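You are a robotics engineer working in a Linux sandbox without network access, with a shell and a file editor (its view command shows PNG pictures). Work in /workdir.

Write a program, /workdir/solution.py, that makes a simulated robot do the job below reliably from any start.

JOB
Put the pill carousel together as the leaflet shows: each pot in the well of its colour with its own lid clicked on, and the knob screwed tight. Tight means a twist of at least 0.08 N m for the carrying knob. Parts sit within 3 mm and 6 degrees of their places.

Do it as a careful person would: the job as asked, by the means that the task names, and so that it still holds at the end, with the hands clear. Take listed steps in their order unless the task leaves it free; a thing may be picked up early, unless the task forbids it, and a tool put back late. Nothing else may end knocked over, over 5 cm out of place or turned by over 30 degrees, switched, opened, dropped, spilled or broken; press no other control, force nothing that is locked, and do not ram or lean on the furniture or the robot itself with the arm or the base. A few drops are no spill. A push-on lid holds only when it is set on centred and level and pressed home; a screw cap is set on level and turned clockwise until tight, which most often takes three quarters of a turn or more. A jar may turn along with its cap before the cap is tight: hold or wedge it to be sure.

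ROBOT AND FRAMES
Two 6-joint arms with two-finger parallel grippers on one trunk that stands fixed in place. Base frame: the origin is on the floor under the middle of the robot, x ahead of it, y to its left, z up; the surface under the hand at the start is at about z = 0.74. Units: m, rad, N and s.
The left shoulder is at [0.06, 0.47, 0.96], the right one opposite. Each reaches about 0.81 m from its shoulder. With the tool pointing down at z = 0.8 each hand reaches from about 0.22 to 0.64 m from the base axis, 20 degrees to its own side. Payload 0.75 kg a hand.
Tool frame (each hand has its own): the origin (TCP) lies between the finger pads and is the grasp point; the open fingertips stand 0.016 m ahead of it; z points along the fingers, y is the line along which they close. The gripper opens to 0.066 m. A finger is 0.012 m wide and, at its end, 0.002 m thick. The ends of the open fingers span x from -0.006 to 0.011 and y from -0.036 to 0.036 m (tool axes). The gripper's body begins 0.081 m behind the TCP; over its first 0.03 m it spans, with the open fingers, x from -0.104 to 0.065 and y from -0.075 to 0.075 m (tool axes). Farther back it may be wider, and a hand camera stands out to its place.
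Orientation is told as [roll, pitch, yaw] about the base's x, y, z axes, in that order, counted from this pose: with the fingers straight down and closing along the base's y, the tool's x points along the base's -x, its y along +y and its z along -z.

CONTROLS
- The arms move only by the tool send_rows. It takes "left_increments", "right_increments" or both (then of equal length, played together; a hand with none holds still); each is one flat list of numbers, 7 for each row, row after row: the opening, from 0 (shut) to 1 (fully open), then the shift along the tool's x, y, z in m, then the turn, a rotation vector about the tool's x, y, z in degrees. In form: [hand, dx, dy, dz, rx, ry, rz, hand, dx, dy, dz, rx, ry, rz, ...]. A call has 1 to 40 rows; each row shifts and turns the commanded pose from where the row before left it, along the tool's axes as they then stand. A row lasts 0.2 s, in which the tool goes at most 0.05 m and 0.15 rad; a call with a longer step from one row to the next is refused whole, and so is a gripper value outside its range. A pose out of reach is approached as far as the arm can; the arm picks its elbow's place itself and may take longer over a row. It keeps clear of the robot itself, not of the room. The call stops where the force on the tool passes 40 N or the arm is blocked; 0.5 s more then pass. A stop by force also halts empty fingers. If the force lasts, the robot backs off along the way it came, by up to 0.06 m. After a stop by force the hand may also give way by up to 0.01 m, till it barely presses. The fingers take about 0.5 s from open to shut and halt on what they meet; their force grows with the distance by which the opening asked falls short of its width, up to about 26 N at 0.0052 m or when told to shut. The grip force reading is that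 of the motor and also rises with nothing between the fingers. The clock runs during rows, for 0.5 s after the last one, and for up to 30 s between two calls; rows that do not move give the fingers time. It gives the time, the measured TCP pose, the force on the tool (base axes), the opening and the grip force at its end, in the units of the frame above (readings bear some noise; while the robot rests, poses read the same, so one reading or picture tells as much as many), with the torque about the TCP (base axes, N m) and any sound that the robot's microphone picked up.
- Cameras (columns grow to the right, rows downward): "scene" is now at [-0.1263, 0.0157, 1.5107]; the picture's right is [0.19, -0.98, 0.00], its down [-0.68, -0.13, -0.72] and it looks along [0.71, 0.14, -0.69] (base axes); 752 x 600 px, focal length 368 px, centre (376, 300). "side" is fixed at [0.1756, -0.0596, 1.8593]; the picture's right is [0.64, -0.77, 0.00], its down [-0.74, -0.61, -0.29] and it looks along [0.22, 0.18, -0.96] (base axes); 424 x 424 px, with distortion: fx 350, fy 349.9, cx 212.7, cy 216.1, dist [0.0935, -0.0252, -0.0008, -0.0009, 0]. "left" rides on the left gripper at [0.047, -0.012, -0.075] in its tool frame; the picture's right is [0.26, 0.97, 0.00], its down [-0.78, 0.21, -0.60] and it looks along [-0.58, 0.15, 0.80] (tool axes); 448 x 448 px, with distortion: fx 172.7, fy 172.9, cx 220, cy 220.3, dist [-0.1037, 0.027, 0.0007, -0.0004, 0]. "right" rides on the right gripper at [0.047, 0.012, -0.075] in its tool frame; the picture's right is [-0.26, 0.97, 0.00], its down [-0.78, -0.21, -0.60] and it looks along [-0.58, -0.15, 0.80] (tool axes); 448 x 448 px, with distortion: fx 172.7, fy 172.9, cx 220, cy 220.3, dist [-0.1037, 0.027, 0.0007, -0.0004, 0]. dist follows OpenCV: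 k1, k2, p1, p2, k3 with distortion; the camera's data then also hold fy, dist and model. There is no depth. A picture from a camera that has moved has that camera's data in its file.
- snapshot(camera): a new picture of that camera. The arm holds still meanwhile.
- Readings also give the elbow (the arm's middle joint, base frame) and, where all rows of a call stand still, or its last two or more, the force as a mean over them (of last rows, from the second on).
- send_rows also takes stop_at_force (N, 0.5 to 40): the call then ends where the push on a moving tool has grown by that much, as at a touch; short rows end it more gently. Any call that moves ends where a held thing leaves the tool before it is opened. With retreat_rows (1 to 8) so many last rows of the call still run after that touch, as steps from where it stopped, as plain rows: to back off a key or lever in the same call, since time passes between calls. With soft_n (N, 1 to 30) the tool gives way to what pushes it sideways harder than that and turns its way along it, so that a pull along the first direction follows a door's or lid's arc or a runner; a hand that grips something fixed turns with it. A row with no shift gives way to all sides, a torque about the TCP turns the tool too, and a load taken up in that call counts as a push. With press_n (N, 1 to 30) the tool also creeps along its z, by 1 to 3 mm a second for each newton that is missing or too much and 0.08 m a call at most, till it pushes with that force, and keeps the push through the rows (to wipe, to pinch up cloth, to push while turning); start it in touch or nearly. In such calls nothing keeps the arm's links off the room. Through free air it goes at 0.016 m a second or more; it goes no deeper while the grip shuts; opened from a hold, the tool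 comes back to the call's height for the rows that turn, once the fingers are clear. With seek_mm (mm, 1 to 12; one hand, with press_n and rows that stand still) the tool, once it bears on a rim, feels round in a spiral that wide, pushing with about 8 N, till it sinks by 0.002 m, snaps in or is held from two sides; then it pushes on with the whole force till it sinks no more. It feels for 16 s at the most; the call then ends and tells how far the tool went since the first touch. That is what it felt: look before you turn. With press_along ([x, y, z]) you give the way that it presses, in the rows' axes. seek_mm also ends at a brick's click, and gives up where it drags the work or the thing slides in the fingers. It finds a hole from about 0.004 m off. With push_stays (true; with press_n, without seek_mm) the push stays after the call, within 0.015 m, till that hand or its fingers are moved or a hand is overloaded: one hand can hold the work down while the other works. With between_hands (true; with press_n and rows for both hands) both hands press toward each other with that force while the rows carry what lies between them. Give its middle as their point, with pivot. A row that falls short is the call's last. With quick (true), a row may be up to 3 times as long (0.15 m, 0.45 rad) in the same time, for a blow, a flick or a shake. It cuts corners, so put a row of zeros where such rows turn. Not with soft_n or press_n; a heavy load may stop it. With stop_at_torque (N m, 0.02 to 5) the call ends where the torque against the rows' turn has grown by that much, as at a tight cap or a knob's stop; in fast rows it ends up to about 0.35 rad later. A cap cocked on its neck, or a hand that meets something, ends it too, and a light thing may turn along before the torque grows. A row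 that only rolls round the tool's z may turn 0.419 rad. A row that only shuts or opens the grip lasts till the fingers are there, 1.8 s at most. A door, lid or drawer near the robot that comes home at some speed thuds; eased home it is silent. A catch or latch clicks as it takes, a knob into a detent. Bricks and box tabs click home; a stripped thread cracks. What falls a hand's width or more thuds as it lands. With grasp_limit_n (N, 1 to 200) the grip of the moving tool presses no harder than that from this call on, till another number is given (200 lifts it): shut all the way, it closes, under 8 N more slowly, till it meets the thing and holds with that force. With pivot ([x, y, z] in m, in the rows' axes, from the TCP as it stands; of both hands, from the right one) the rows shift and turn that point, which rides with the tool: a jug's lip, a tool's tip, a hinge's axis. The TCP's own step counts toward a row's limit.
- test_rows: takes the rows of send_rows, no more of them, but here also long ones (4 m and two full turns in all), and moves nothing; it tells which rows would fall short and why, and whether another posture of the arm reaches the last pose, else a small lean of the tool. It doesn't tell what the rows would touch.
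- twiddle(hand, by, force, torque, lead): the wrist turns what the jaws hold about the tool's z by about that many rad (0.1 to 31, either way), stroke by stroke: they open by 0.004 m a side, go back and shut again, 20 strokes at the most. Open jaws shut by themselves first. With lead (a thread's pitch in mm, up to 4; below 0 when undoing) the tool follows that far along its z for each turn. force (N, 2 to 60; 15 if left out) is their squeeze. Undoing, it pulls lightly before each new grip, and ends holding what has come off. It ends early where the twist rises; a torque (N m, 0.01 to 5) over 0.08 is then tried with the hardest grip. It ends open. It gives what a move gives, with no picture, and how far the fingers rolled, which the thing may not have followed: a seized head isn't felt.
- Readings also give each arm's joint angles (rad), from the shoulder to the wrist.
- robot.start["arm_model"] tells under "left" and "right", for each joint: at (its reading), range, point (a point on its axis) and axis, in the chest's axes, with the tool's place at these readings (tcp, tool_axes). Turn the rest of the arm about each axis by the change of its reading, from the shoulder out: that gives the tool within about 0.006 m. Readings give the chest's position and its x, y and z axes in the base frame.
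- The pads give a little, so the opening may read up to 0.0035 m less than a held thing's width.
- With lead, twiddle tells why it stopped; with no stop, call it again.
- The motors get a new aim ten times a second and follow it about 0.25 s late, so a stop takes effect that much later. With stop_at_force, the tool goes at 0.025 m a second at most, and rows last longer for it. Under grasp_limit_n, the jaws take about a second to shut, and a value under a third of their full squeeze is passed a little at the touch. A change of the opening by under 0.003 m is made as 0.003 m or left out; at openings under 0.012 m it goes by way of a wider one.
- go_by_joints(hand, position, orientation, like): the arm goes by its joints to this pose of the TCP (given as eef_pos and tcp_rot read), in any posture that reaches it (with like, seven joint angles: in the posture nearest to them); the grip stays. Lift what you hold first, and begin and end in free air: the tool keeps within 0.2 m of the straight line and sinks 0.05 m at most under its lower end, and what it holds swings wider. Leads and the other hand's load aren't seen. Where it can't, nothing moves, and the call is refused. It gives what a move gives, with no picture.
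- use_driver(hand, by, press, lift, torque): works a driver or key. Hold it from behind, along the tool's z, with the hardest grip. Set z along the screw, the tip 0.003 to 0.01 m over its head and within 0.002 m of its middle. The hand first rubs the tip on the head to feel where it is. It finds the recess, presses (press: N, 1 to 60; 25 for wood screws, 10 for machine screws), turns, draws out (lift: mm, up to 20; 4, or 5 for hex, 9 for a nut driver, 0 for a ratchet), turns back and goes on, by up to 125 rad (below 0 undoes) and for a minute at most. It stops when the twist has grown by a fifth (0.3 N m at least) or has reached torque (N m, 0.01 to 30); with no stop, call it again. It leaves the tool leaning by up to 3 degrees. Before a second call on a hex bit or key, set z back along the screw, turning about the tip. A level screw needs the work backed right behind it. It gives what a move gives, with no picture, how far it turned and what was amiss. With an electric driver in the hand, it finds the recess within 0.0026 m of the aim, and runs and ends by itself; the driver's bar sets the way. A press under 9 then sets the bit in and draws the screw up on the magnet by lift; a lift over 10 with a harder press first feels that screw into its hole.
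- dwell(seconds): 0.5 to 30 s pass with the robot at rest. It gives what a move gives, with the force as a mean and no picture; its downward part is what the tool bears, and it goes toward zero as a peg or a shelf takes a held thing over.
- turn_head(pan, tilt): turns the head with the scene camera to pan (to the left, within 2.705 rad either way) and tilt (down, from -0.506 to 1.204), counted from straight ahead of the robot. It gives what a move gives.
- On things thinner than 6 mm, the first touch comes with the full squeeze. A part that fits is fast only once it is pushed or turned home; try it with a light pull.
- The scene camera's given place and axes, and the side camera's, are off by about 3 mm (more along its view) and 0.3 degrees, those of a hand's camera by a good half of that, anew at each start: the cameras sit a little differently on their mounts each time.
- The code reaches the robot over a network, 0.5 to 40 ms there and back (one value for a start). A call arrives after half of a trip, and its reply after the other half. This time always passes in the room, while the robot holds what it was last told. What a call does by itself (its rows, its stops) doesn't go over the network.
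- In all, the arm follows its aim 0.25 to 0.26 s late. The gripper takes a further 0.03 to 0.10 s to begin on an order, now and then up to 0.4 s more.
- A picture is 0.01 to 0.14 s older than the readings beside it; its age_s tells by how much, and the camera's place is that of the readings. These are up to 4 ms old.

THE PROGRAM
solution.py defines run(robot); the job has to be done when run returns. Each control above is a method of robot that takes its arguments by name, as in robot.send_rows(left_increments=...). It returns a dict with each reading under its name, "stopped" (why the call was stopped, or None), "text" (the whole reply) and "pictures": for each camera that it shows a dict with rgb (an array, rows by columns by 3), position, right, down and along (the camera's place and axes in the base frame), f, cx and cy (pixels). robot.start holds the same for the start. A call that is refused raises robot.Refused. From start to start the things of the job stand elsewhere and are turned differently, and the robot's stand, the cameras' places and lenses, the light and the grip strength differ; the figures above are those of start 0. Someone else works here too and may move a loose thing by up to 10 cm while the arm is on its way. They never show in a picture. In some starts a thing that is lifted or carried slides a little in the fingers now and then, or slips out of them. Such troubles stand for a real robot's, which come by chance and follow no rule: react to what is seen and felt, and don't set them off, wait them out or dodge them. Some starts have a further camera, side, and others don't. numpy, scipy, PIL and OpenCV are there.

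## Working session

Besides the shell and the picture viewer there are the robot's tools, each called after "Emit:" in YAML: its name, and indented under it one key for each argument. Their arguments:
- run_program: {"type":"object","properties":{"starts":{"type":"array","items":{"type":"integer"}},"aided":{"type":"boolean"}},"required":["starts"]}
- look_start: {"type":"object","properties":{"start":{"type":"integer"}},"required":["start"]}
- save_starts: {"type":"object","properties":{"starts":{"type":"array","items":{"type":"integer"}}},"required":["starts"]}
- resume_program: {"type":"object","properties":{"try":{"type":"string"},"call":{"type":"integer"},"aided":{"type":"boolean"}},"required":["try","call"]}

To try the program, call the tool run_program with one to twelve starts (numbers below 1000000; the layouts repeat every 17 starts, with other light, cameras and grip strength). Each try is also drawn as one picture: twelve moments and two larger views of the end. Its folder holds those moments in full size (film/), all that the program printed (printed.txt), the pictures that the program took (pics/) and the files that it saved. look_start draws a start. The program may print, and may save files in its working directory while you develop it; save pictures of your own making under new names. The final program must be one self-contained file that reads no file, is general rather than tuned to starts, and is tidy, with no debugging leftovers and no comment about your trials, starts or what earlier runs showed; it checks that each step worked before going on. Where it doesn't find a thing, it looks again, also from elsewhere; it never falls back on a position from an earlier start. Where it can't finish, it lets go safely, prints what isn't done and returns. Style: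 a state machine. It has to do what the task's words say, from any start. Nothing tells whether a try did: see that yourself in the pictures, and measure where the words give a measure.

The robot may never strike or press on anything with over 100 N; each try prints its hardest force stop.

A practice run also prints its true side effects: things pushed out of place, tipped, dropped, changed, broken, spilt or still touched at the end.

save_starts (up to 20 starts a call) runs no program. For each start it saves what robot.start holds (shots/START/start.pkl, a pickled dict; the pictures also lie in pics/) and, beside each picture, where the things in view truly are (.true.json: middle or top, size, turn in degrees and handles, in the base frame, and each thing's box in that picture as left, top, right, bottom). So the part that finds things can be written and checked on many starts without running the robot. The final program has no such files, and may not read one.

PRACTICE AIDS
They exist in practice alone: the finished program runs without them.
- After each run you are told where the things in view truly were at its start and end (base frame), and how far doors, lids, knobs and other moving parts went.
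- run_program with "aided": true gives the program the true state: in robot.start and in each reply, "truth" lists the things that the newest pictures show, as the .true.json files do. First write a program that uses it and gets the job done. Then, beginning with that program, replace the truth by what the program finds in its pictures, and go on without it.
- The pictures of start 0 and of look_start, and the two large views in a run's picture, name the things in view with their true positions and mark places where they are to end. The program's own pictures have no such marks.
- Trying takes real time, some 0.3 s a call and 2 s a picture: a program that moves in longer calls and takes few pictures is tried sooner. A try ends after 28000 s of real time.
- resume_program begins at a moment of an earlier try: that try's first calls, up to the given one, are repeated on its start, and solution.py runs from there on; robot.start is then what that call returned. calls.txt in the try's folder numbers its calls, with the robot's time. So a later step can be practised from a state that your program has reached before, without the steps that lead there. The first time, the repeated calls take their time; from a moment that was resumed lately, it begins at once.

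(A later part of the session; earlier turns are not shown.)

```bash
cd /workdir; cat src/g_room.py src/h_bench.py src/f_calib.py
```

```text
# ---------------------------------------------------------------- room for the hand

PLATFORM = Tube("", 1000, 0, 0.838, 0, 0.18 - 1000, 0)  # the robot's own stand, whose front edge is straight


def block(x, y, z, step=0.012):
    """Points that fill a box."""
    return np.array(list(itertools.product(*(np.linspace(a, b, 2 + int((b - a) / step)) for a, b in (x, y, z)))))


def finger_points():
    """One finger, from its pad outward."""
    back = np.linspace(0, 0.072, 13)
    near, far = np.interp(back, (0, 0.072), (0.01, 0.033)), np.interp(back, (0, 0.072), (-0.003, -0.024))
    thick = np.interp(back, (0, 0.045, 0.072), (0.0025, 0.022, 0.03))
    return np.vstack([np.c_[x, y, TIP - back] for x in (near, (near + far) / 2, far) for y in (0 * thick, thick)])


BODY = np.vstack([block((-0.025, 0.025), (-0.076, 0.076), (-0.09, -0.07), 0.011),
                  block((-0.11, -0.035), (-0.03, 0.03), (-0.13, -0.085), 0.016),
                  block((0.04, 0.066), (-0.024, 0.024), (-0.09, -0.068)),
                  block((-0.035, 0.035), (-0.035, 0.035), (-0.23, -0.1), 0.024)])
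FINGER_POINTS = finger_points()
FOREARM_POINTS = block((0.035, 0.035), (-0.03, 0.03), (-0.24, 0), 0.03)


def hand_points(gap):
    finger = FINGER_POINTS + (0, gap / 2, 0)
    return np.vstack([finger, finger * (1, -1, 1), BODY])


def arm_points(side, q, hand):
    """Where the points of the hand and the forearm's underside are at these joint angles."""
    T = tool_pose(side, q)
    forearm = pose(about_z(q[0]) @ about_y(q[1] + q[2]), apply(T, (0, 0, -HAND)))
    return np.vstack([apply(T, hand), apply(forearm, FOREARM_POINTS)])


def posts(tubes):
    return np.array([(t.x, t.y, t.r, t.z1) for t in tubes])


def clearance(points, obstacles):
    """The least distance from these points to the posts, which reach down to the floor."""
    points = points[points[:, 2] < obstacles[:, 3].max() + 0.04]
    low, high = points.min(0, initial=9) - 0.04, points.max(0, initial=-9) + 0.04
    x, y, r, top = obstacles[(obstacles[:, 3] > low[2])
                             & np.all((obstacles[:, :2] + obstacles[:, 2:3] > low[:2])
                                      & (obstacles[:, :2] - obstacles[:, 2:3] < high[:2]), 1)].T
    beside = np.hypot(points[:, :1] - x, points[:, 1:2] - y) - r
    return float(np.maximum(beside, points[:, 2:] - top).min(initial=0.04))


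def hold(part, spot, yaw, lean):
    """The tool's pose when it holds a part whose base is at spot."""
    R = aimed(yaw, lean)
    height = part.grip_z + 0.006 * abs(np.sin(lean)) + 0.002 * np.cos(lean)
    return pose(R, spot + height * UP - R @ (0 if part == PARTS["knob"] else PAD, 0, TIP - 0.002))


def around(side, out, inward, z, lean=0.0, twist=0.0):
    """A tool pose told from a shoulder: how far out, and how far round toward the other arm."""
    sign = 1 if side == "right" else -1
    return pose(aimed(sign * (inward + twist), lean), SHOULDER[side] * (1, 1, 0) + out * heading(sign * inward) + z * UP)


def raised(arm, T, z):
    """T lifted to the height z, and drawn in toward the shoulder if the arm needs that."""
    T = shifted(T, max(0, z - T[2, 3]) * UP)
    while joint_angles(arm.side, T)[2] - arm.offsets[2] < JOINT_RANGE[2, 0]:
        T = shifted(T, -0.004 * heading(bearing(T[:3, 3] - SHOULDER[arm.side])))
    return T
# ---------------------------------------------------------------- what is on the table, and the ways to reach it

LEANS = np.arange(-2, 11) / 10
TWISTS = np.arange(-1.5, 1.55, 0.15)
Stance = namedtuple("Stance", "cost arm yaw lean")


def best(stances):
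    return min(filter(None, stances), key=lambda s: s.cost, default=None)


def wide(part):
    """The gap with which the fingers come down round a part."""
    return min(OPEN, 2 * part.grip_r + 0.018)


def narrow(part):
    """The gap with which they leave it among its neighbours."""
    return min(OPEN, 2 * part.grip_r + 0.005)


class Layout:
    """The loose parts' poses, the parts fitted so far, and planning among them."""

    def __init__(self, arms):
        self.arms = arms
        self.at, self.fitted, self.fixtures, self.table = {}, ["foot"], [], None
        self.shunned = []  # tool poses at which a grip has failed

    @property
    def centre(self):
        return self.at["foot"][:3, 3]

    def carousel(self, but=None):
        return [t for name in self.fitted if name != but for t in moved(shape(name, loose=False), seat(name))]

    def spindle(self):
        """The free length of the spindle, as a handle on the foot."""
        top = max(seat(name)[2] + PARTS[name].height for name in self.fitted)
        return Part("steel", SPINDLE, SPINDLE_TIP, SPINDLE, max(PARTS["foot"].grip_z, top + 0.003))

    def tubes(self, but=()):
        return [t for name, T in self.at.items() if name not in but
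                for t in placed(self.carousel() if name == "foot" else shape(name), T)]

    def obstacles(self, but=()):
        return posts(self.tubes(but) + self.fixtures + [PLATFORM])

    def stance(self, arm, part, spot, lean, obstacles, yaw=None, gap=None):
        """The best way for an arm to hold a part at spot with this lean, if there is one."""
        ahead, hand, found = bearing(spot - SHOULDER[arm.side]), hand_points(gap or wide(part)), None
        for twist in sorted(TWISTS, key=abs) if yaw is None else [wrapped(yaw - ahead)]:
            cost = 0.5 * twist ** 2 + 2 * (lean - 0.2) ** 2
            if found and found.cost < cost:
                break
            T = hold(part, spot, ahead + twist, lean)
            if not arm.reaches(T) or any(length(difference(T, bad) * (15, 15, 15, 1, 1, 1)) < 0.22 for bad in self.shunned):
                continue
            q = joint_angles(arm.side, T)
            points = arm_points(arm.side, q, hand)
            room = min(clearance(points, obstacles), points[2 * len(FINGER_POINTS):, 2].min() - TABLE)
            if room > 0.0015:
                cost += (0.004 / room) ** 2 + (0.15 / q[4]) ** 2 + (0.4 / (q[2] - BEND)) ** 4
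                found = best([found, Stance(cost, arm, ahead + twist, lean)])
        return found

    def to_pick(self, arm, name, lean):
        return self.stance(arm, PARTS[name], self.at[name][:3, 3], lean, self.obstacles(but=[name]))

    def at_well(self, arm, part, offset, lean, angle=0.0):
        """The stance at a place on the turntable, facing the spindle, were it turned on by angle."""
        T = swung(self.at["foot"], self.centre, angle)
        others = [t for t in placed(self.carousel(), T) if length((t.x, t.y) - apply(T, offset)[:2]) > 0.001]
        obstacles = posts(others + self.tubes(but=["foot"]) + self.fixtures + [PLATFORM])
        spot = apply(T, offset)
        stance = self.stance(arm, part, spot, lean, obstacles, bearing(self.centre - spot), narrow(part))
        if stance and arm.reaches(hold(part, spot + 0.045 * UP, stance.yaw, lean)):
            return stance

    def facing(self, arm, name):
        """By how much the turntable has to turn to have this part's well toward the arm."""
        return wrapped(bearing(SHOULDER[arm.side] - self.centre) - bearing(self.at["foot"][:3, :3] @ seat(name)))

    def to_fit(self, arm, name, lean):
        """The stance for fitting a part, if need be after the turntable is turned."""
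        if name not in STACK:
            return self.at_well(arm, PARTS[name], seat(name), lean, self.facing(arm, name))
        if name != "knob" or lean == 0:
            return self.stance(arm, PARTS[name], self.centre + (SPINDLE_TIP + 0.015) * UP, lean, self.obstacles(but=[name]))

    def wanted_turn(self, arm, name, lean):
        """By how much the turntable must turn before this pot or lid can be fitted."""
        now, ideal = self.at_well(arm, PARTS[name], seat(name), lean), self.to_fit(arm, name, lean)
        if now and now.cost < ideal.cost + 0.4:
            return 0.0
        ahead = self.facing(arm, name) + 0.3  # leaves room to turn on to the next well in the same grip
        then = self.at_well(arm, PARTS[name], seat(name), lean, ahead)
        return wrapped(ahead if then and then.cost < ideal.cost + 0.3 else ahead - 0.3)

    def to_swing(self, arm, part, offset, lean, angle):
        """The stance from which an arm can take what stands at a well through this angle."""
        stances = list(itertools.takewhile(bool, (self.at_well(arm, part, offset, lean, k * angle) for k in (0, 1, 0.5))))
        if len(stances) == 3:
            T = hold(part, apply(self.at["foot"], offset), stances[0].yaw, lean)
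            if all(arm.reaches(swung(T, self.centre, k * angle)) for k in np.linspace(0, 1, 14)):
                return stances[0]._replace(cost=sum(s.cost for s in stances))

    def to_dial(self, angle):
        """The way to turn the turntable by angle or by most of it: the stance, what is gripped, where, and how far."""
        for share in np.arange(1, 0.1, -0.15):
            ways = {}
            for colour, arm, lean in itertools.product(COLOURS, self.arms, LEANS):
                top = next((name for name in (colour + " lid", colour + " pot") if name in self.fitted), None)
                part, offset = PARTS[top] if top else WELL, seat(top or colour + " pot")
                stance = self.to_swing(arm, part, offset, lean, share * angle)
                if stance and stance.cost < 12:
                    ways[stance.cost] = stance, part, offset, share * angle
            if ways:
                return ways[min(ways)]
        raise Setback("no hand can turn the turntable")

    def to_retake(self, name):
        """The stance for gripping a lid or the knob where it sits."""
        if name == "knob":
            return best(self.stance(arm, PARTS[name], self.centre + seat(name), 0, self.obstacles(but=["foot"]))
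                        for arm in self.arms)
        return best(self.at_well(arm, PARTS[name], seat(name), lean) for arm, lean in itertools.product(self.arms, LEANS))

    def to_drag(self, spot):
        obstacles = self.obstacles(but=["foot"])
        return best(self.stance(arm, self.spindle(), spot, lean, obstacles)
                    and self.stance(arm, self.spindle(), self.centre, lean, obstacles)
                    for arm, lean in itertools.product(self.arms, LEANS))

    def direct(self, name):
        """The best stance for picking a part up so that it can be fitted in the same grip."""
        ways = []
        for arm, lean in itertools.product(self.arms, LEANS):
            pick = self.to_pick(arm, name, lean)
            put = pick and self.to_fit(arm, name, lean)
            ways.append(put and pick._replace(cost=pick.cost + put.cost))
        return best(ways)

    def handy(self, name, spot, site):
        """Whether a part at spot can still be picked up with the pots and lids on a carousel that stands at site."""
        later = [other for other in self.at if list(PARTS).index(other) > list(PARTS).index(name)]
        built = STACK[:STACK.index(name)] if name in STACK else STACK[:3]
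        tubes = [t for under in built for t in moved(shape(under), site + seat(under))]
        if name not in STACK[:3]:
            tubes.append(Tube("", 0.093, 0, TABLE + seat("red lid")[2] + PARTS["red lid"].height, 0, *site[:2]))
        obstacles = posts(tubes + self.tubes(but=self.at.keys() - later) + self.fixtures + [PLATFORM])
        stances = (self.stance(arm, PARTS[name], spot, lean, obstacles) for lean in LEANS for arm in self.arms)
        return any(stance and stance.cost < 3 for stance in stances)

    def to_park(self, arm, name, lean, site=None, anywhere=False):
        """A free spot on the table where this arm can set a part down, and the stance there.

        Unless anywhere will do, the part can be fitted from there at once, or when the foot has been brought to site."""
        part, was = PARTS[name], self.at.pop(name, None)
        obstacles = self.obstacles()
        track = [Tube("", 0.11, 0, 0, 0, x, y) for x, y, _ in np.linspace(self.centre, self.centre if site is None else site, 6)]
        taken = np.vstack([obstacles, posts(track)])
        margin = int((part.r + 0.025) / CELL)
        inside = cv2.erode(np.uint8(self.table), np.ones((2 * margin + 1,) * 2, np.uint8), borderValue=0) > 0
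        spots = GRID[::3, ::3][inside[::3, ::3]]
        room = (length(spots[:, None, :2] - taken[:, :2]) - taken[:, 2]).min(1) - part.r
        out = length((spots - SHOULDER[arm.side])[:, :2])
        cost = (0.012 / np.maximum(room, 1e-3)) ** 2 + 3 * length(spots - self.centre) + 10 * np.maximum(out - 0.58, 0)
        found, trials = None, 0
        for k in [k for k in np.argsort(cost) if room[k] > 0.012 and out[k] < 0.75][:400]:
            self.at[name], stance = pose(p=spots[k]), self.stance(arm, part, spots[k], lean, obstacles)
            if not stance or stance.cost > 3 or trials > 40:
                continue
            trials += 1
            if anywhere or (self.direct(name) if site is None else self.handy(name, spots[k], site)):
                found = spots[k], stance
                break
        self.at.pop(name, None)
        if was is not None:
            self.at[name] = was
        return found

    def to_shift(self, name, site=None):
        """The stance for picking a part up in order to park it."""
        picks = filter(None, (self.to_pick(arm, name, lean) for arm in self.arms for lean in LEANS))
        return next((s for s in sorted(picks, key=lambda s: s.cost) if self.to_park(s.arm, name, s.lean, site)), None)

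    def foot_place(self):
        """Where the foot should stand so that both arms can work at it, and the parts that are in its way."""
        spots = np.vstack([self.centre, GRID[::2, ::2][self.table[::2, ::2]]])
        ways = spots - self.centre
        ease = 0.008 * (length(ways) == 0)
        left, right = (length((spots - SHOULDER[side])[:, :2]) - ease for side in SHOULDER)
        fixed = posts(self.fixtures + [PLATFORM])
        room = (length(spots[:, None, :2] - fixed[:, :2]) - fixed[:, 2]).min(1) + ease
        fine = (left < 0.562) & (right < 0.72) & (room > 0.14) & (spots[:, 0] + ease > GRID[self.table][:, 0].min() + 0.11)
        if not fine.any():
            raise Setback("there is no place for the foot that both arms reach")
        cost = np.where(fine, 4 * length(ways) + 20 * np.maximum(right - 0.68, 0), np.inf)
        cost += (0.3 + 40 * np.maximum(left - 0.555, 0)) * (ease == 0)
        blocks, sweep = {}, max(PARTS[name].r for name in self.fitted)
        for name in self.at.keys() - {"foot"}:
            p, r = self.at[name][:3, 3], PARTS[name].r + 0.008
            along = np.clip(ways @ (p - self.centre) / (length(ways) ** 2 + 1e-12), 0, 1)
            blocks[name] = (along > 0) & (length(self.centre + along[:, None] * ways - p) < sweep + r)
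            if name not in STACK[:3] and "turntable" not in self.fitted:
                blocks[name] |= length(spots - p) < PARTS["turntable"].r + r
            cost += blocks[name] * (3 if name == "turntable" else 1)
        k = 0 if fine[0] and "turntable" in self.fitted else cost.argmin()
        return spots[k], [name for name in PARTS if name in blocks and blocks[name][k]]
# ---------------------------------------------------------------- calibration


def place_hand_camera(arm, views):
    """Correct where the camera sits on its hand, from the edges of the open fingers in its pictures."""
    ends = FINGER_EDGES[:, ::arm.mirror[1]] * arm.mirror
    points = np.linspace(ends[:, 0], ends[:, 1], 25, axis=1).reshape(-1, 3)
    tangents = np.repeat(ends[:, 1] - ends[:, 0], 25, 0) * 20
    for reach in (10, 5, 3):
        rows, offsets = [], []
        for view in views:
            view.T = arm.mount
            normals, steps = view.normals(points, tangents), np.arange(-reach - 2, reach + 2.1, 0.5)
            light = sample(view.light, view.pixels(points)[:, None] + steps[:, None] * normals[:, None])
            offset, merit = peaks(steps[4:-4], np.exp(light[:, 6:-2]) - np.exp(light[:, 2:-6]),
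                                  (light[:, 8:] - light[:, :-8]) * np.exp(-0.3 * (steps[4:-4] / reach) ** 2))
            rows.append(-view.gradients(points, normals)[merit > 0.15])
            offsets.append(offset[merit > 0.15])
        rows, offsets = np.vstack(rows), np.concatenate(offsets)
        shift = least_squares(lambda d: np.r_[rows @ d - offsets, 100 * d], np.zeros(3), loss="cauchy", f_scale=reach / 4).x
        arm.mount = shifted(arm.mount, shift)


def calibrate(head, shots, at):
    """Make all pictures agree on where the parts lie, by the arms' joint offsets and the head camera's place.

    Each shot is an arm, its joint readings and its picture."""
    names, given = list(at), head.T
    views, part = [head] + [view for _, _, view in shots], {"left": slice(0, 6), "right": slice(6, 12)}
    leeway = np.r_[np.full(12, 0.04), np.full(3, 0.008), np.full(3, 0.006), np.full(2 * len(names), 0.05)]
    start = x = np.r_[np.zeros(18), np.ravel([at[name][:2, 3] for name in names])]

    def cameras(x):
        return np.array([pose(turn(x[12:15]) @ given[:3, :3], given[:3, 3] + x[15:18])]
                        + [tool_pose(arm.side, angles + x[part[arm.side]]) @ arm.mount for arm, angles, _ in shots])

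    def spots(x):
        return np.c_[x[18:].reshape(-1, 2), np.full(len(names), TABLE)]

    def misses(x):
        T = cameras(x)[camera]
        local = np.einsum("nji,nj->ni", T[:, :3, :3], spots(x)[thing] - T[:, :3, 3])
        return np.r_[2 * np.arcsinh(np.einsum("nij,nj->ni", weight, local - seen).ravel() / 2), (x - start) / leeway]

    for search in (40, 12, 0):
        sightings = []
        for (i, (view, T)), (j, name) in itertools.product(enumerate(zip(views, cameras(x))), enumerate(names)):
            view.T = T
            if not view.sees(at[name][None, :3, 3])[0]:
                continue
            found = fit(view, at[name], shape(name), spin=0.1, slide=0.03, rise=0.03, search=search if i else 0)
            if found.quality > 0.6:
                ray = found.T[:3, 3] - view.eye
                spread = (np.linalg.inv(found.information[3:, 3:] + 100 * np.eye(3)) + 0.02 ** 2 * np.outer(ray, ray)
                          + (0.0003 ** 2 + (0.001 * length(ray)) ** 2) * np.eye(3))
                sightings.append((i, j, ray @ T[:3, :3], np.linalg.inv(np.linalg.cholesky(spread)) @ T[:3, :3]))
        if len(sightings) < 10:
            raise Setback("too few parts were seen to measure the arms by")
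        camera, thing, seen, weight = map(np.array, zip(*sightings))
        x = least_squares(misses, x, x_scale=leeway, max_nfev=40).x
        for name, spot in zip(names, spots(x)):
            at[name] = pose(at[name][:3, :3], spot)
    head.T = cameras(x)[0]
    for arm, _, _ in shots:
        arm.offsets = x[part[arm.side]]
```

```bash
cd /workdir; cat src/c_vision.py src/d_survey.py; cat dv.py rp.py
```

```text
# ---------------------------------------------------------------- pictures

# Colours as log(red / green), log(blue / green): hue in degrees, least and greatest saturation.
PALETTE = {
    "wood": (-35, 0.45, 0.75), "grey": (130, 0.0, 0.2), "red": (-6, 1.0, 2.6), "orange": (-53, 1.1, 2.6),
    "yellow": (-83, 0.8, 3.0), "green": (-133, 0.7, 2.4), "teal": (181, 0.7, 2.4), "blue": (127, 0.85, 2.2),
    "purple": (57, 0.9, 2.3), "pink": (26, 0.5, 1.5),
}
WOOD = np.array([0.45, -0.31])
GREYS = ("black", "steel", "white", "thread", "mirror")
Fit = namedtuple("Fit", "T quality information")


def sample(image, px):
    grid = np.asarray(px, np.float32).reshape(-1, px.shape[-2], 2)
    rows = [cv2.remap(image, g[..., 0], g[..., 1], cv2.INTER_LINEAR, borderMode=cv2.BORDER_REPLICATE)
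            for g in np.array_split(grid, 1 + len(grid) // 30000)]
    return np.concatenate(rows).reshape(px.shape[:-1] + image.shape[2:])


class View:
    """A picture with its camera, and how much each pixel looks like each paint."""

    def __init__(self, picture, T=None):
        u, _, v = np.linalg.svd(np.column_stack([picture["right"], picture["down"], picture["along"]]))
        self.T = pose(u @ v, picture["position"]) if T is None else T
        self.focal = np.array([picture["f"], picture.get("fy", picture["f"])])
        self.centre = np.array([picture["cx"], picture["cy"]])
        self.distortion = np.array(picture.get("dist", np.zeros(5)), float)
        self.rgb = cv2.GaussianBlur(np.asarray(picture["rgb"], np.float32), (0, 0), 0.7)
        self.size = np.array(self.rgb.shape[1::-1])
        self.hidden = np.zeros(self.rgb.shape[:2], np.uint8)
        self.light = np.log(self.rgb + 8).mean(-1)
        logs = np.log((self.rgb + 8) / (320 - self.rgb))  # undoes the camera's squeezing of bright tones
        self.chroma = logs[..., ::2] - logs[..., 1:2]
        self.cast, self.table_light, self.share = np.zeros(2), 4.4, {}

    @property
    def eye(self):
        return self.T[:3, 3]

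    def balance(self, cast=None):
        """Take colour cast and brightness from the table top, and sort the pixels by paint."""
        u, v = self.pixels(MIDDLE[self.sees(MIDDLE)]).astype(int).T
        for spread in (np.inf, 0.25, 0.15):
            wood = length(self.chroma[v, u] - self.cast - WOOD) < spread
            if wood.sum() > 100:
                self.cast = np.median(self.chroma[v, u][wood], 0) - WOOD
                self.table_light = np.median(self.light[v, u][wood])
            if cast is not None:
                self.cast = cast
        tint, weights = self.chroma - np.float32(self.cast), {}
        for paint, (hue, least, most) in PALETTE.items():
            c, s = np.float32(heading(np.radians(hue))[:2])
            along, across = tint[..., 0] * c + tint[..., 1] * s, tint[..., 1] * c - tint[..., 0] * s
            nearest = np.clip(along, least, most)
            weights[paint] = (0.3 + ((along - nearest) / 0.15) ** 2 + (across / (0.1 + 0.1 * nearest)) ** 2) ** -2
        weights["wood"] *= np.exp(-(np.maximum(self.light - self.table_light - 0.35, 0) / 0.12) ** 2)
        total = sum(weights.values())
        self.share = {paint: np.float32(w / total) for paint, w in weights.items()}
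        self.share.update({paint: self.share["grey"] for paint in GREYS})
        shade = cv2.morphologyEx(self.light, cv2.MORPH_BLACKHAT, cv2.getStructuringElement(cv2.MORPH_ELLIPSE, (21, 21)))
        self.share["hole"] = np.clip((shade - 0.08) / 0.3, 0, 1)
        return self

    def pixels(self, points):
        local = apply(inverse(self.T), points)
        x = np.clip(local[..., :2] / np.maximum(local[..., 2:], 1e-3), -3, 3)
        r2, xy = (x * x).sum(-1, keepdims=True), x[..., :1] * x[..., 1:]
        k1, k2, p1, p2, k3 = self.distortion
        bent = x * (1 + r2 * (k1 + r2 * (k2 + r2 * k3))) + 2 * xy * [p1, p2] + (r2 + 2 * x * x) * [p2, p1]
        return self.centre + self.focal * bent

    def rays(self, px):
        K = np.array([[self.focal[0], 0, self.centre[0]], [0, self.focal[1], self.centre[1]], [0, 0, 1]])
        x = cv2.undistortPointsIter(np.asarray(px, float).reshape(-1, 1, 2), K, self.distortion, None, None,
                                    (3, 12, 1e-7))[:, 0]
        rays = np.c_[x, np.ones(len(x))] @ self.T[:3, :3].T
        return rays / length(rays)[:, None]

    def sees(self, points):
        px = self.pixels(points)
        ok = (px > 4).all(-1) & (px < self.size - 5).all(-1) & (apply(inverse(self.T), points)[..., 2] > 0.01)
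        u, v = px[ok].astype(int).T
        ok[ok] = self.hidden[v, u] == 0
        return ok

    def shares(self, paints, px):
        out = np.zeros(px.shape[:-1], np.float32)
        for paint in set(paints):
            out[paints == paint] = sample(self.share[paint], px[paints == paint])
        return out

    def normals(self, points, tangents):
        along = self.pixels(points + 1e-4 * tangents) - self.pixels(points)
        return along[:, ::-1] * [1, -1] / (length(along)[:, None] + 1e-12)

    def gradients(self, points, normals):
        """How far each point's image moves along its normal, in pixels for each metre that it is shifted."""
        px = self.pixels(points)
        return np.stack([((self.pixels(points + d) - px) * normals).sum(1) for d in 1e-5 * np.eye(3)], 1) * 1e5


def first_hit(view, px, bodies):
    """For each pixel the number of the nearest tube that it shows, or -1."""
    rays = view.rays(px)
    nearest, who, number = np.full(len(rays), np.inf), np.full(len(rays), -1), 0
    for T, tubes in bodies:
        eye, d = apply(inverse(T), view.eye), rays @ T[:3, :3]
        a = (d[:, :2] ** 2).sum(1) + 1e-12
        for t in tubes:
            o = eye - (t.x, t.y, 0)
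            b, c, hits = d[:, :2] @ o[:2], o[:2] @ o[:2], []
            for z in (t.z0, t.z1):
                far = (z - o[2]) / (d[:, 2] + 1e-12)
                r2 = c + far * (2 * b + far * a)
                hits.append((far, (r2 < t.r ** 2) & (r2 >= t.bore ** 2)))
            for r, sign in ((t.r, -1), (t.bore, 1)):
                square = b * b - a * (c - r * r)
                far = (sign * np.sqrt(np.maximum(square, 0)) - b) / a
                z = o[2] + far * d[:, 2]
                hits.append((far, (square > 0) & (z > t.z0) & (z < t.z1)))
            for far, ok in hits:
                ok &= (far > 0) & (far < nearest)
                nearest[ok], who[ok] = far[ok], number
            number += 1
    return who


def outline(view, T, tubes, others=()):
    """Points of a body where its paint ends in the picture: places on the body, outward normals, paints."""
    eye, points, tangents, owners = apply(inverse(T), view.eye), [], [], []
    for i, t in enumerate(tubes):
        axis = np.array([t.x, t.y, 0])
        e = eye - axis
        scale = view.focal[0] / length(e - t.z1 * UP)
        if t.paint == "mirror" or t.paint == "hole" and t.r * scale < 4:
            continue
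        angles = np.linspace(0, 2 * np.pi, int(np.clip(2 * t.r * scale, 20, 120)), endpoint=False)
        for r, z in itertools.product((t.r, t.bore) if t.bore else (t.r,), (t.z0, t.z1)):
            points.append(axis + r * heading(angles) + z * UP)
            tangents.append(heading(angles + np.pi / 2))
        count = int((t.z1 - t.z0) * scale / 3)
        if length(e[:2]) > t.r and count:
            heights = t.z0 + (t.z1 - t.z0) * (np.arange(count)[:, None] + 0.5) / count
            for sign in (-1, 1):
                points.append(axis + t.r * heading(bearing(e) + sign * np.arccos(t.r / length(e[:2]))) + heights * UP)
                tangents.append(np.tile(UP, (count, 1)))
        owners += [i] * (sum(map(len, points)) - len(owners))
    points, tangents, owners = np.vstack(points), np.vstack(tangents), np.array(owners)
    seen = view.sees(apply(T, points))
    points, tangents, owners = points[seen], tangents[seen], owners[seen]
    if not len(points):
        return points, points[:, :2], owners
    px, normals = view.pixels(apply(T, points)), view.normals(apply(T, points), tangents @ T[:3, :3].T)
    bodies = [(T, tubes), *others]
    paints = np.array(["grey" if t.paint in GREYS else t.paint for _, ts in bodies for t in ts] + ["none"])
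    hits = first_hit(view, np.vstack([px + k * normals for k in (-2, -0.15, 0.15, 2)]), bodies).reshape(4, -1)
    same = paints[hits] == paints[owners]
    forward = (hits[1] == owners) & same[0] & ~same[2] & ~same[3]
    backward = (hits[2] == owners) & same[3] & ~same[1] & ~same[0]
    normals[backward] *= -1
    keep = forward | backward
    return points[keep], normals[keep], paints[owners[keep]]


def peaks(steps, strength, merit):
    """Along each row the place of the peak of strength that has most merit, and that merit."""
    top = np.zeros(strength.shape, bool)
    top[:, 1:-1] = (strength[:, 1:-1] >= strength[:, :-2]) & (strength[:, 1:-1] > strength[:, 2:])
    merit = merit * top
    rows, k = np.arange(len(merit)), merit.argmax(1).clip(1, len(steps) - 2)
    a, b, c = strength[rows, k - 1], strength[rows, k], strength[rows, k + 1]
    return steps[k] + 0.25 * np.clip((a - c) / np.minimum(a - 2 * b + c, -1e-6), -1, 1), merit[rows, k]


def find_edges(view, px, normals, paints, reach):
    steps = np.arange(-reach - 3, reach + 3.1, 0.5)
    lines = px[:, None] + steps[:, None] * normals[:, None]
    rgb, share = sample(view.rgb, lines), view.shares(paints, lines)
    contrast, steps = length(rgb[:, 7:-5] - rgb[:, 5:-7]), steps[6:-6]
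    ends = np.maximum(share[:, 3:-9], share[:, 1:-11]) * (1 - np.minimum(share[:, 9:-3], share[:, 11:-1]))
    offset, merit = peaks(steps, contrast, ends * contrast / (contrast + 8) * np.exp(-0.5 * (steps / reach) ** 2))
    return px + offset[:, None] * normals, merit > 0.12


def fit(view, guess, tubes, others=(), tilt=1e-4, spin=1e-4, slide=0.01, rise=0.01, search=0):
    """The pose at which a body's outline matches the picture. The four leeways say how far the guess may be off."""
    T, lost = guess.copy(), Fit(guess, 0.0, np.zeros((6, 6)))
    if search:
        points, normals, paints = outline(view, T, tubes, others)
        if len(points) < 8:
            return lost
        steps = np.arange(-search, search + 1, 2)
        shifts = np.array(list(itertools.product(steps, steps)))
        px, out = view.pixels(apply(T, points))[:, None] + shifts, 2.5 * normals[:, None]
        match = (view.shares(paints, px - out) * (1 - view.shares(paints, px + out))).mean(0)
        best = shifts[np.argmax(match * np.exp(-0.15 * (length(shifts) / search) ** 2))]
        middle = apply(T, points).mean(0)
        before, after = view.rays(view.pixels(middle) + np.array([(0, 0), best]))
        T[:3, 3] += (after - before) * length(middle - view.eye)
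    prior = np.diag(np.array([tilt, tilt, spin, slide, slide, rise]) ** -2.0)
    for reach, slack in ((8, 4), (6, 2.5), (4, 1.2), (3, 0.7), (2.5, 0.6)):
        points, normals, paints = outline(view, T, tubes, others)
        if len(points) < 8:
            return lost
        edges, found = find_edges(view, view.pixels(apply(T, points)), normals, paints, reach)
        for _ in range(4):
            world = apply(T, points)
            miss = ((edges - view.pixels(world)) * normals).sum(1)
            gradients = view.gradients(world, normals)
            J = np.c_[np.cross(world - T[:3, 3], gradients), gradients]
            weights = 4 * min(1, 60 / len(points)) * found / (1 + (miss / slack) ** 2)
            drift = np.r_[turn_vector(T[:3, :3] @ guess[:3, :3].T), T[:3, 3] - guess[:3, 3]]
            information = J.T @ (J * weights[:, None])
            step = np.linalg.solve(information + prior, J.T @ (weights * miss) - prior @ drift)
            T = pose(turn(step[:3]) @ T[:3, :3], T[:3, 3] + step[3:])
    return Fit(T, float(np.mean(found & (abs(miss) < 1.2))), information)


# ---------------------------------------------------------------- finding the parts from the head

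CELL = 0.004
GRID = np.stack(np.meshgrid(np.arange(0.16, 0.86, CELL), np.arange(-0.8, 0.8, CELL), [TABLE], indexing="ij"), -1)[:, :, 0]
MIDDLE = GRID[20:126:2, 95:306:2].reshape(-1, 3)  # most of this is bare table top
# Brightness against the table top, as a logarithm: usual value and spread.
BRIGHTNESS = {"foot": (0.5, 0.3), "ring": (-0.45, 0.3), "dish": (0.65, 0.35), "long column": (0.15, 0.6),
              "short column": (0.1, 0.6), "turntable": (0.85, 0.3)}


def cell_of(xy):
    index = np.round((np.asarray(xy)[..., :2] - GRID[0, 0, :2]) / CELL).astype(int)
    return tuple(np.moveaxis(np.clip(index, 0, np.array(GRID.shape[:2]) - 1), -1, 0))


def opened(mask, width):
    """The mask without what is narrower than width."""
    return cv2.morphologyEx(np.uint8(mask), cv2.MORPH_OPEN, np.ones((width, width), np.uint8), borderValue=0)


def table_top(view):
    """Two masks over GRID: the table, and where its bare wood shows."""
    px = view.pixels(GRID)
    wood = (sample(view.share["wood"], px) > 0.5) & view.sees(GRID)
    wood = cv2.morphologyEx(np.uint8(wood), cv2.MORPH_CLOSE, np.ones((3, 3), np.uint8))
    count, labels, stats, _ = cv2.connectedComponentsWithStats(opened(wood, 5))
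    broad = opened(labels == 1 + stats[1:, cv2.CC_STAT_AREA].argmax(), 13) if count > 1 else 0 * wood
    beside = np.flatnonzero(broad[GRID[:, 0, 0] < 0.45].any(0))  # the floor behind it may be wood, too
    if not len(beside):
        raise Setback("the table is not in view")
    broad[:, :beside[0]] = broad[:, beside[-1] + 1:] = 0
    table = cv2.fillConvexPoly(0 * wood, cv2.convexHull(cv2.findNonZero(broad)), 1) > 0
    return table, table & (opened(wood, 3) > 0)


def fixtures(table, bare, tubes):
    """Whatever else stands on the table, as tall posts."""
    covered = cv2.erode(np.uint8(table), np.ones((5, 5), np.uint8)) & ~bare
    for t in tubes:
        covered[length(GRID[..., :2] - (t.x, t.y)) < t.r + 0.01] = 0
    covered = opened(covered | (1 - opened(1 - covered, 7)), 19)
    rim = covered - cv2.erode(covered, np.ones((7, 7), np.uint8))
    return [Tube("", 0.01, 0, TABLE + 0.3, 0, x, y) for x, y, _ in GRID[::3, ::3][rim[::3, ::3] > 0]]


def silhouette(view, spots, r, height, count=24):
    """For upright cylinders at these spots, the pixels round their outlines."""
    angles = np.linspace(0, 2 * np.pi, count, endpoint=False)
    toward = np.arctan2(*(view.eye - spots).T[1::-1])
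    z = height * np.clip(0.5 - 1.5 * np.cos(angles), 0, 1)
    return view.pixels(spots[:, None] + r * heading(toward[:, None] + angles) + z[:, None] * UP)


def likeness(view, name):
    """How much each pixel looks like this part."""
    share = view.share[PARTS[name].paint]
    if name not in BRIGHTNESS:
        return cv2.morphologyEx(share, cv2.MORPH_CLOSE, np.ones((5, 5), np.uint8))
    usual, spread = BRIGHTNESS[name]
    off = np.maximum(abs(view.light - view.table_light - usual) - spread, 0)
    share = share * np.exp(-(off / 0.2) ** 2)
    return np.float32(share + sum(view.share[c] for c in COLOURS) if name == "turntable" else share)


def best_spot(view, name, allowed, claimed):
    """Where the picture looks most like this part standing on the table, and how much."""
    r, height = PARTS[name][1:3]
    height = PLATE if name == "turntable" else height
    like = likeness(view, name) * ~claimed
    spots = GRID[allowed]
    spots = spots[sample(cv2.blur(like, (5, 5)), view.pixels(spots + height / 2 * UP)[:, None])[:, 0] > 0.25]
    if not len(spots):
        return 0.0, None
    inside = sum(weight * sample(like, silhouette(view, spots, share * r, height)).mean(1)
                 for share, weight in ((0.3, 0.2), (0.65, 0.35), (0.85, 0.45)))
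    around = silhouette(view, spots, r + 0.007, height)
    wood = sample(view.share["wood"], around).mean(1)
    score = inside * (1 - sample(like, around).mean(1)) * (wood ** 2 if "column" in name else np.minimum(1, 2 * wood))
    return float(score.max()), spots[score.argmax()]


def turntable_angle(view, spot):
    """The bearing of the first well of a turntable that lies at spot."""
    angles = np.arange(0, 2 * np.pi, 0.04)
    rim = 0.0235 * heading(np.linspace(0, 2 * np.pi, 16, endpoint=False)) + 0.009 * UP
    score = sum(sample(view.share[c], view.pixels(spot + WELL_CIRCLE * heading(angles + i * WELL_STEP)[:, None] + rim)).mean(1)
                for i, c in enumerate(COLOURS))
    return angles[score.argmax()]


def brightness(view, spot):
    return sample(view.light, silhouette(view, spot[None], 0.012, 0.02)).mean()


def find_parts(view, names, allowed, known=()):
    """Poses of those named parts that the picture shows on the table; known tubes are not looked at."""
    claimed, allowed, spots = np.zeros(view.hidden.shape, np.uint8), allowed.copy(), {}

    def claim(tubes):
        for t in tubes:
            px = silhouette(view, np.array([[t.x, t.y, t.z0]]), 1.05 * t.r + 0.002, t.z1 - t.z0)[0]
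            cv2.fillConvexPoly(claimed, cv2.convexHull(np.int32(px.round())), 1)
            allowed[length(GRID[..., :2] - (t.x, t.y)) < t.r + 0.006] = False

    claim(known)
    for widest, narrowest in itertools.pairwise((1, 0.05, 0.015, 0)):
        best = {name: best_spot(view, name, allowed, claimed > 0) for name in names if narrowest < PARTS[name].r <= widest}
        while best:
            name = max(best, key=lambda n: best[n][0])
            score, spot = best.pop(name)
            if score < 0.3:
                break
            spots[name] = spot
            claim(moved(shape(name), spot))
            for other, (_, there) in best.items():
                if there is not None and length(there - spot) < PARTS[name].r + PARTS[other].r + 0.04:
                    best[other] = best_spot(view, other, allowed, claimed > 0)
    for pot, lid in ((c + " pot", c + " lid") for c in COLOURS):
        if pot in spots and lid in spots and brightness(view, spots[pot]) > brightness(view, spots[lid]):
            spots[pot], spots[lid] = spots[lid], spots[pot]
    found = {}
    for name, spot in spots.items():
        T = pose(about_z(turntable_angle(view, spot) if name == "turntable" else 0), spot)
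        found[name] = fit(view, T, shape(name), spin=0.05 if name == "turntable" else 1e-4, slide=0.005, rise=1e-5).T
    return found
import glob,pickle,sys,time
for f in sorted(glob.glob('/workdir/src/[a-z]_*.py')): exec(open(f).read())
from tools import *
from sheet import sheet
np.set_printoptions(suppress=True,linewidth=200,precision=1)
NM={'carousel foot':'foot','glide ring':'ring','carousel turntable':'turntable','dose dish':'dish'}
def nm(n): return NM.get(n,n.replace(' pill pot',' pot').replace(' pot lid',' lid'))
def log(run): return pickle.load(open(f'/workdir/runs/{run}/log.pkl','rb'))
def bgr(v,g=.75): return np.ascontiguousarray((255*(np.asarray(v.rgb if hasattr(v,'rgb') else v['rgb'])[...,::-1]/255.)**g).astype(np.uint8))
def pics(L,cam): return [k['reply']['pictures'][cam] for t,k in L if t=='snapshot' and cam in k['reply']['pictures']]
exec(open('/workdir/dv.py').read())
import collections
def entries(run):
    L=log(run);pic=None
    for t,k in L:
        if t=='snapshot': pic=list(k['reply']['pictures'].values())[0];tr=k['reply'].get('truth')
        if t in('locate','hold'):
            tr2=tr.get('things') if isinstance(tr,dict) else tr
            k['truth']={nm(x['name']):x for x in tr2 or []}
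            yield t,k,pic
def view_of(k,pic,st):
    a=Arm.__new__(Arm);a.__dict__.update([x for x in st['arms'] if x['side']==k['side']][0]);a.gap=k['gap']
    class R:
        def snapshot(s,camera): return {'pictures':{camera:pic}}
    a.robot=R();T=k['cam']@inverse(a.mount);a.angles=joint_angles(a.side,T)-a.offsets
    v=a.look();v.T=k['cam'];return v
def state(run): return pickle.load(open(sorted(glob.glob(f'/workdir/runs/{run}/state_*.pkl'))[0],'rb'))
def draw(v,T,tubes,scale=3,box=(120,110,330,290),others=()):
    im=cv2.resize(bgr(v,.6),None,fx=scale,fy=scale,interpolation=cv2.INTER_CUBIC)
    p,n,_=outline(v,T,tubes,others)
    if len(p):
        for x,y in v.pixels(apply(T,p)): cv2.circle(im,(int((x+.5)*scale),int((y+.5)*scale)),1,(0,0,255),-1)
    x0,y0,x1,y1=[b*scale for b in box]
    return im[y0:y1,x0:x1]
def bench_of(path):
    b=Bench.__new__(Bench); b.arms=[Arm.__new__(Arm),Arm.__new__(Arm)]
    d=pickle.load(open(path,'rb'))
    for a,s in zip(b.arms,d.pop('arms')): a.__dict__.update(s)
    h=d.pop('hand'); b.hand=None if h is None else b.arms[h]
    b.__dict__.update(d); b.fixtures=[Tube(*t) for t in b.fixtures]; return b
def states(run): return sorted(glob.glob(f'/workdir/runs/{run}/state_*.pkl'))
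```

```bash
cd /workdir; grep -n "Setback" runs/017_start6/dev.txt | head -30; awk '/red lid/{f=1} f' runs/017_start6/dev.txt | cut -c1-260 | head -190
```

```text
42:[139.0] !! Setback the ring did not go in
331:[648.9] !! Setback the red lid did not click on
345:[678.4] !! Setback the red lid did not click on
358:[697.6] !! Setback the red lid did not click on
377:[743.2] !! Setback the foot has moved
383:[756.5] !! Setback the fingers did not close on the foot
394:[781.3] !! Setback the fingers did not close on the foot
412:[829.6] !! Setback the fingers did not close on the red lid
415:[832.1] !! Setback the right arm: out of reach
427:[855.2] !! Setback the fingers did not close on the red lid
430:[858.0] !! Setback the right arm: out of reach
[615.6] === pick red lid
[615.6] stance right lean 0.4 cost 1.5
[621.6] locate red lid q 1.00 [ 1.18 -0.71 -2.41  0.18  1.62 -0.  ] z 0.7376
[623.4] grasp miss [ 0.02 -0.94  0.16 -0.3  -2.29 -0.61]
[626.0] in hand red lid q 0.99 [ 0.2  -0.46  0.07] slid q 0.99 [ 0.2  -0.47  0.07 -0.    0.    1.63] T[0.621, -0.411, 0.766]/0/-21.0
[626.0] === fit red lid
[626.0] carousel from the head 0.89 [-1.78 -0.28 -0.   -0.   -0.   10.2 ]
[631.5] in hand red lid q 0.73 [ 0. -0.  0.] slid q 0.72 [ 0.1  -0.21  0.21  0.    0.   -0.06] T[0.445, 0.053, 0.842]/1/49.0
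[631.5] locate foot q 0.84 [-0.95  0.91 -0.44 -1.79 -0.56  7.18] z 0.7385
[635.0] hover [0.07 0.72 3.74]
[636.7] down [ 1.69 -1.3  -2.93] [ 0.7 -0.1  7.4]
[642.0]    >> send_rows stopped in row 3 (right hand): it sank and bears again, or is held from two sides; the commanded pose is now the measured one ['the right tool went since the first touch: [0.0011, 0.0001, -0.0054]', 'stopped in row 3 (right hand): it sa
[642.8] sought [ 3.05 -2.63 -7.34] T[0.449, 0.056, 0.801]/1/49.0 T[0.461, 0.119, 0.805]/0/85.0
[642.8] === click red lid
[644.8] pressed 14 0
[646.8] pressed 20 0
[648.9] pressed 27 0
[648.9] !! Setback the red lid did not click on
[648.9] === recover red lid
[648.9] === fit red lid
[648.9] carousel from the head 0.78 [ -0.65  -1.47   0.     0.    -0.   503.94]
[650.7] in hand red lid q 0.71 [-0. -0. -0.] slid q 0.70 [ 0.53  1.52 -1.68 -0.   -0.   -0.92] T[0.444, 0.055, 0.842]/3/50.0
[650.7] locate foot q 0.80 [ -0.31   0.93  -0.25  -1.43   0.29 511.08] z 0.7382
[657.9] hover [-9.89 17.38 26.67]
[661.4] down [-10.88  14.66   1.17] [-3.6 -3.6  4.8]
[671.6]    >> send_rows stopped in row 3 (right hand): it sank and bears again, or is held from two sides; the commanded pose is now the measured one ['right hand out of reach, approached as far as the arm can: row 3 (row 3: joint 2 at its end (1 is at the sho
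[672.3] sought [-10.47  15.3   -3.4 ] T[0.468, 0.041, 0.805]/6/79.0 T[0.461, 0.119, 0.805]/0/85.0
[672.3] === click red lid
[674.4] pressed 14 0
[676.4] pressed 20 0
[678.4] pressed 27 0
[678.4] !! Setback the red lid did not click on
[678.4] === recover red lid
[678.4] === fit red lid
[678.4] carousel from the head 0.82 [  0.64  -2.07  -0.     0.     0.   257.17]
[680.9] in hand red lid q 0.36 [0. 0. 0.] slid q 0.72 [ 0.7  -1.71  2.79  0.    0.    5.54] T[0.462, 0.036, 0.84]/4/78.0
[680.9] !! SLID
[680.9] locate foot q 0.84 [  1.38   1.75   0.52  -1.23  -2.17 253.05] z 0.7387
[686.6] hover [-13.04  55.81  19.76]
[691.5] down [-18.69  55.55 -11.34] [10.6  9.4  5.7]
[691.5] === click red lid
[693.5] pressed 14 0
[695.6] pressed 20 0
[697.6] pressed 27 0
[697.6] !! Setback the red lid did not click on
[697.6] === recover red lid
[697.6] === plan red lid
[697.6] STATE 419 red lid
[697.6] === park_part red lid
[703.2] in hand red lid q 0.09 [-0.  0.  0.] slid q 0.29 [  1.03   3.24  -4.3   -0.     0.   -67.08] T[0.339, -0.018, 0.764]/56/8.0
[708.0] === survey red lid
[714.1] carousel from the head 0.80 [ -2.82  -3.27  -0.     0.    -0.   139.64]
[714.1]   new place foot [ -2.82  -3.27  -0.     0.    -0.   139.64]
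[714.1] === plan red lid
[714.1] STATE 426 red lid
[714.1] === dial red lid
[721.5] locate foot q 0.66 [ 1.5   2.15  0.14 -1.47 -0.18 -0.99] z 0.7389
[724.1] grasp miss [-0.21  0.7   0.34  3.2   0.3  -0.43]
[736.5] locate foot q 0.59 [  1.64  -2.14   0.12  -1.26  -0.5  327.5 ] z 0.7390
[736.5] === plan red lid
[736.5] STATE 435 red lid
[736.5] === dial red lid
[743.2] locate foot q 0.58 [ -2.19   1.26   0.33   3.58   0.94 761.42] z 0.7393
[743.2] !! Setback the foot has moved
[743.2] === plan red lid
[743.2] STATE 437 red lid
[743.2] === dial red lid
[747.2] locate foot q 0.60 [-0.18  0.35 -0.23 -1.3   0.74  3.84] z 0.7391
[755.2] grasp miss [-7.12  5.03 -1.43  1.36  0.18 13.2 ]
[756.5] !! Setback the fingers did not close on the foot
[756.5] === recover red lid
[758.9] === start red lid
[760.3] === survey red lid
[766.8] carousel from the head 0.79 [ -1.42  -2.46  -0.     0.    -0.   296.92]
[766.8]   new place foot [ -1.42  -2.46  -0.     0.    -0.   296.92]
[766.8] === plan red lid
[766.8] STATE 454 red lid
[766.8] === dial red lid
[774.6] locate foot q 0.64 [ 0.75  2.24  0.34 -1.59 -0.87  2.53] z 0.7394
[779.8] grasp miss [ -2.    -1.96  -7.44 -11.27  15.86  -7.92]
[781.3] !! Setback the fingers did not close on the foot
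[781.3] === recover red lid
[784.4] === start red lid
[785.8] === survey red lid
[792.5] carousel from the head 0.77 [  -0.49   -1.42   -0.     -0.     -0.   -359.29]
[792.5]   new place foot [  -0.49   -1.42   -0.     -0.     -0.   -359.29]
[792.5] === plan red lid
[792.5] STATE 468 red lid
[792.5] === dial red lid
[799.3] locate foot q 0.81 [ 4.43  1.57 -0.58 -1.63  1.72  2.52] z 0.7389
[803.6] grasp miss [ 0.66  0.85  0.54  2.49  0.82 -0.84]
[811.0] locate foot q 0.84 [-1.67 -2.23  1.17 -1.22  1.98  3.09] z 0.7400
[811.0] === plan red lid
[811.0] STATE 479 red lid
[811.0] === pick red lid
[811.0] stance right lean 0.4 cost 1.6
[823.5] locate red lid q 1.00 [-5.02  6.23 -2.41 -0.68  0.68 -0.  ] z 0.7376
[828.1] grasp miss [ -3.74  -5.26 -14.59 -23.3   21.01 -12.94]
[829.6] !! Setback the fingers did not close on the red lid
[829.6] === recover red lid
[831.3]    >> send_rows None ["right hand out of reach, approached as far as the arm can: row 1 (row 1: the arm can't take that pose from this posture; short by 0.0 m and 0.052 rad)"]
[832.1] !! Setback the right arm: out of reach
[832.1] === recover red lid
[834.7] === start red lid
[836.1] === survey red lid
[842.2] carousel from the head 0.81 [-3.16  0.66 -0.   -0.   -0.    8.48]
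[842.2]   new place foot [-3.16  0.66 -0.   -0.   -0.    8.48]
[842.2] === plan red lid
[842.2] STATE 495 red lid
[842.2] === pick red lid
[842.2] stance right lean 0.4 cost 1.6
[849.2] locate red lid q 0.98 [-0.13  0.76 -0.56 -0.77  1.33 -0.  ] z 0.7376
[853.7] grasp miss [ -3.27  -6.97 -13.49 -23.27  31.5  -19.06]
[855.2] !! Setback the fingers did not close on the red lid
[855.2] === stop red lid
[857.3]    >> send_rows None ["right hand out of reach, approached as far as the arm can: row 1 (row 1: the arm can't take that pose from this posture; short by 0.0 m and 0.07 rad)"]
[858.0] !! Setback the right arm: out of reach
```

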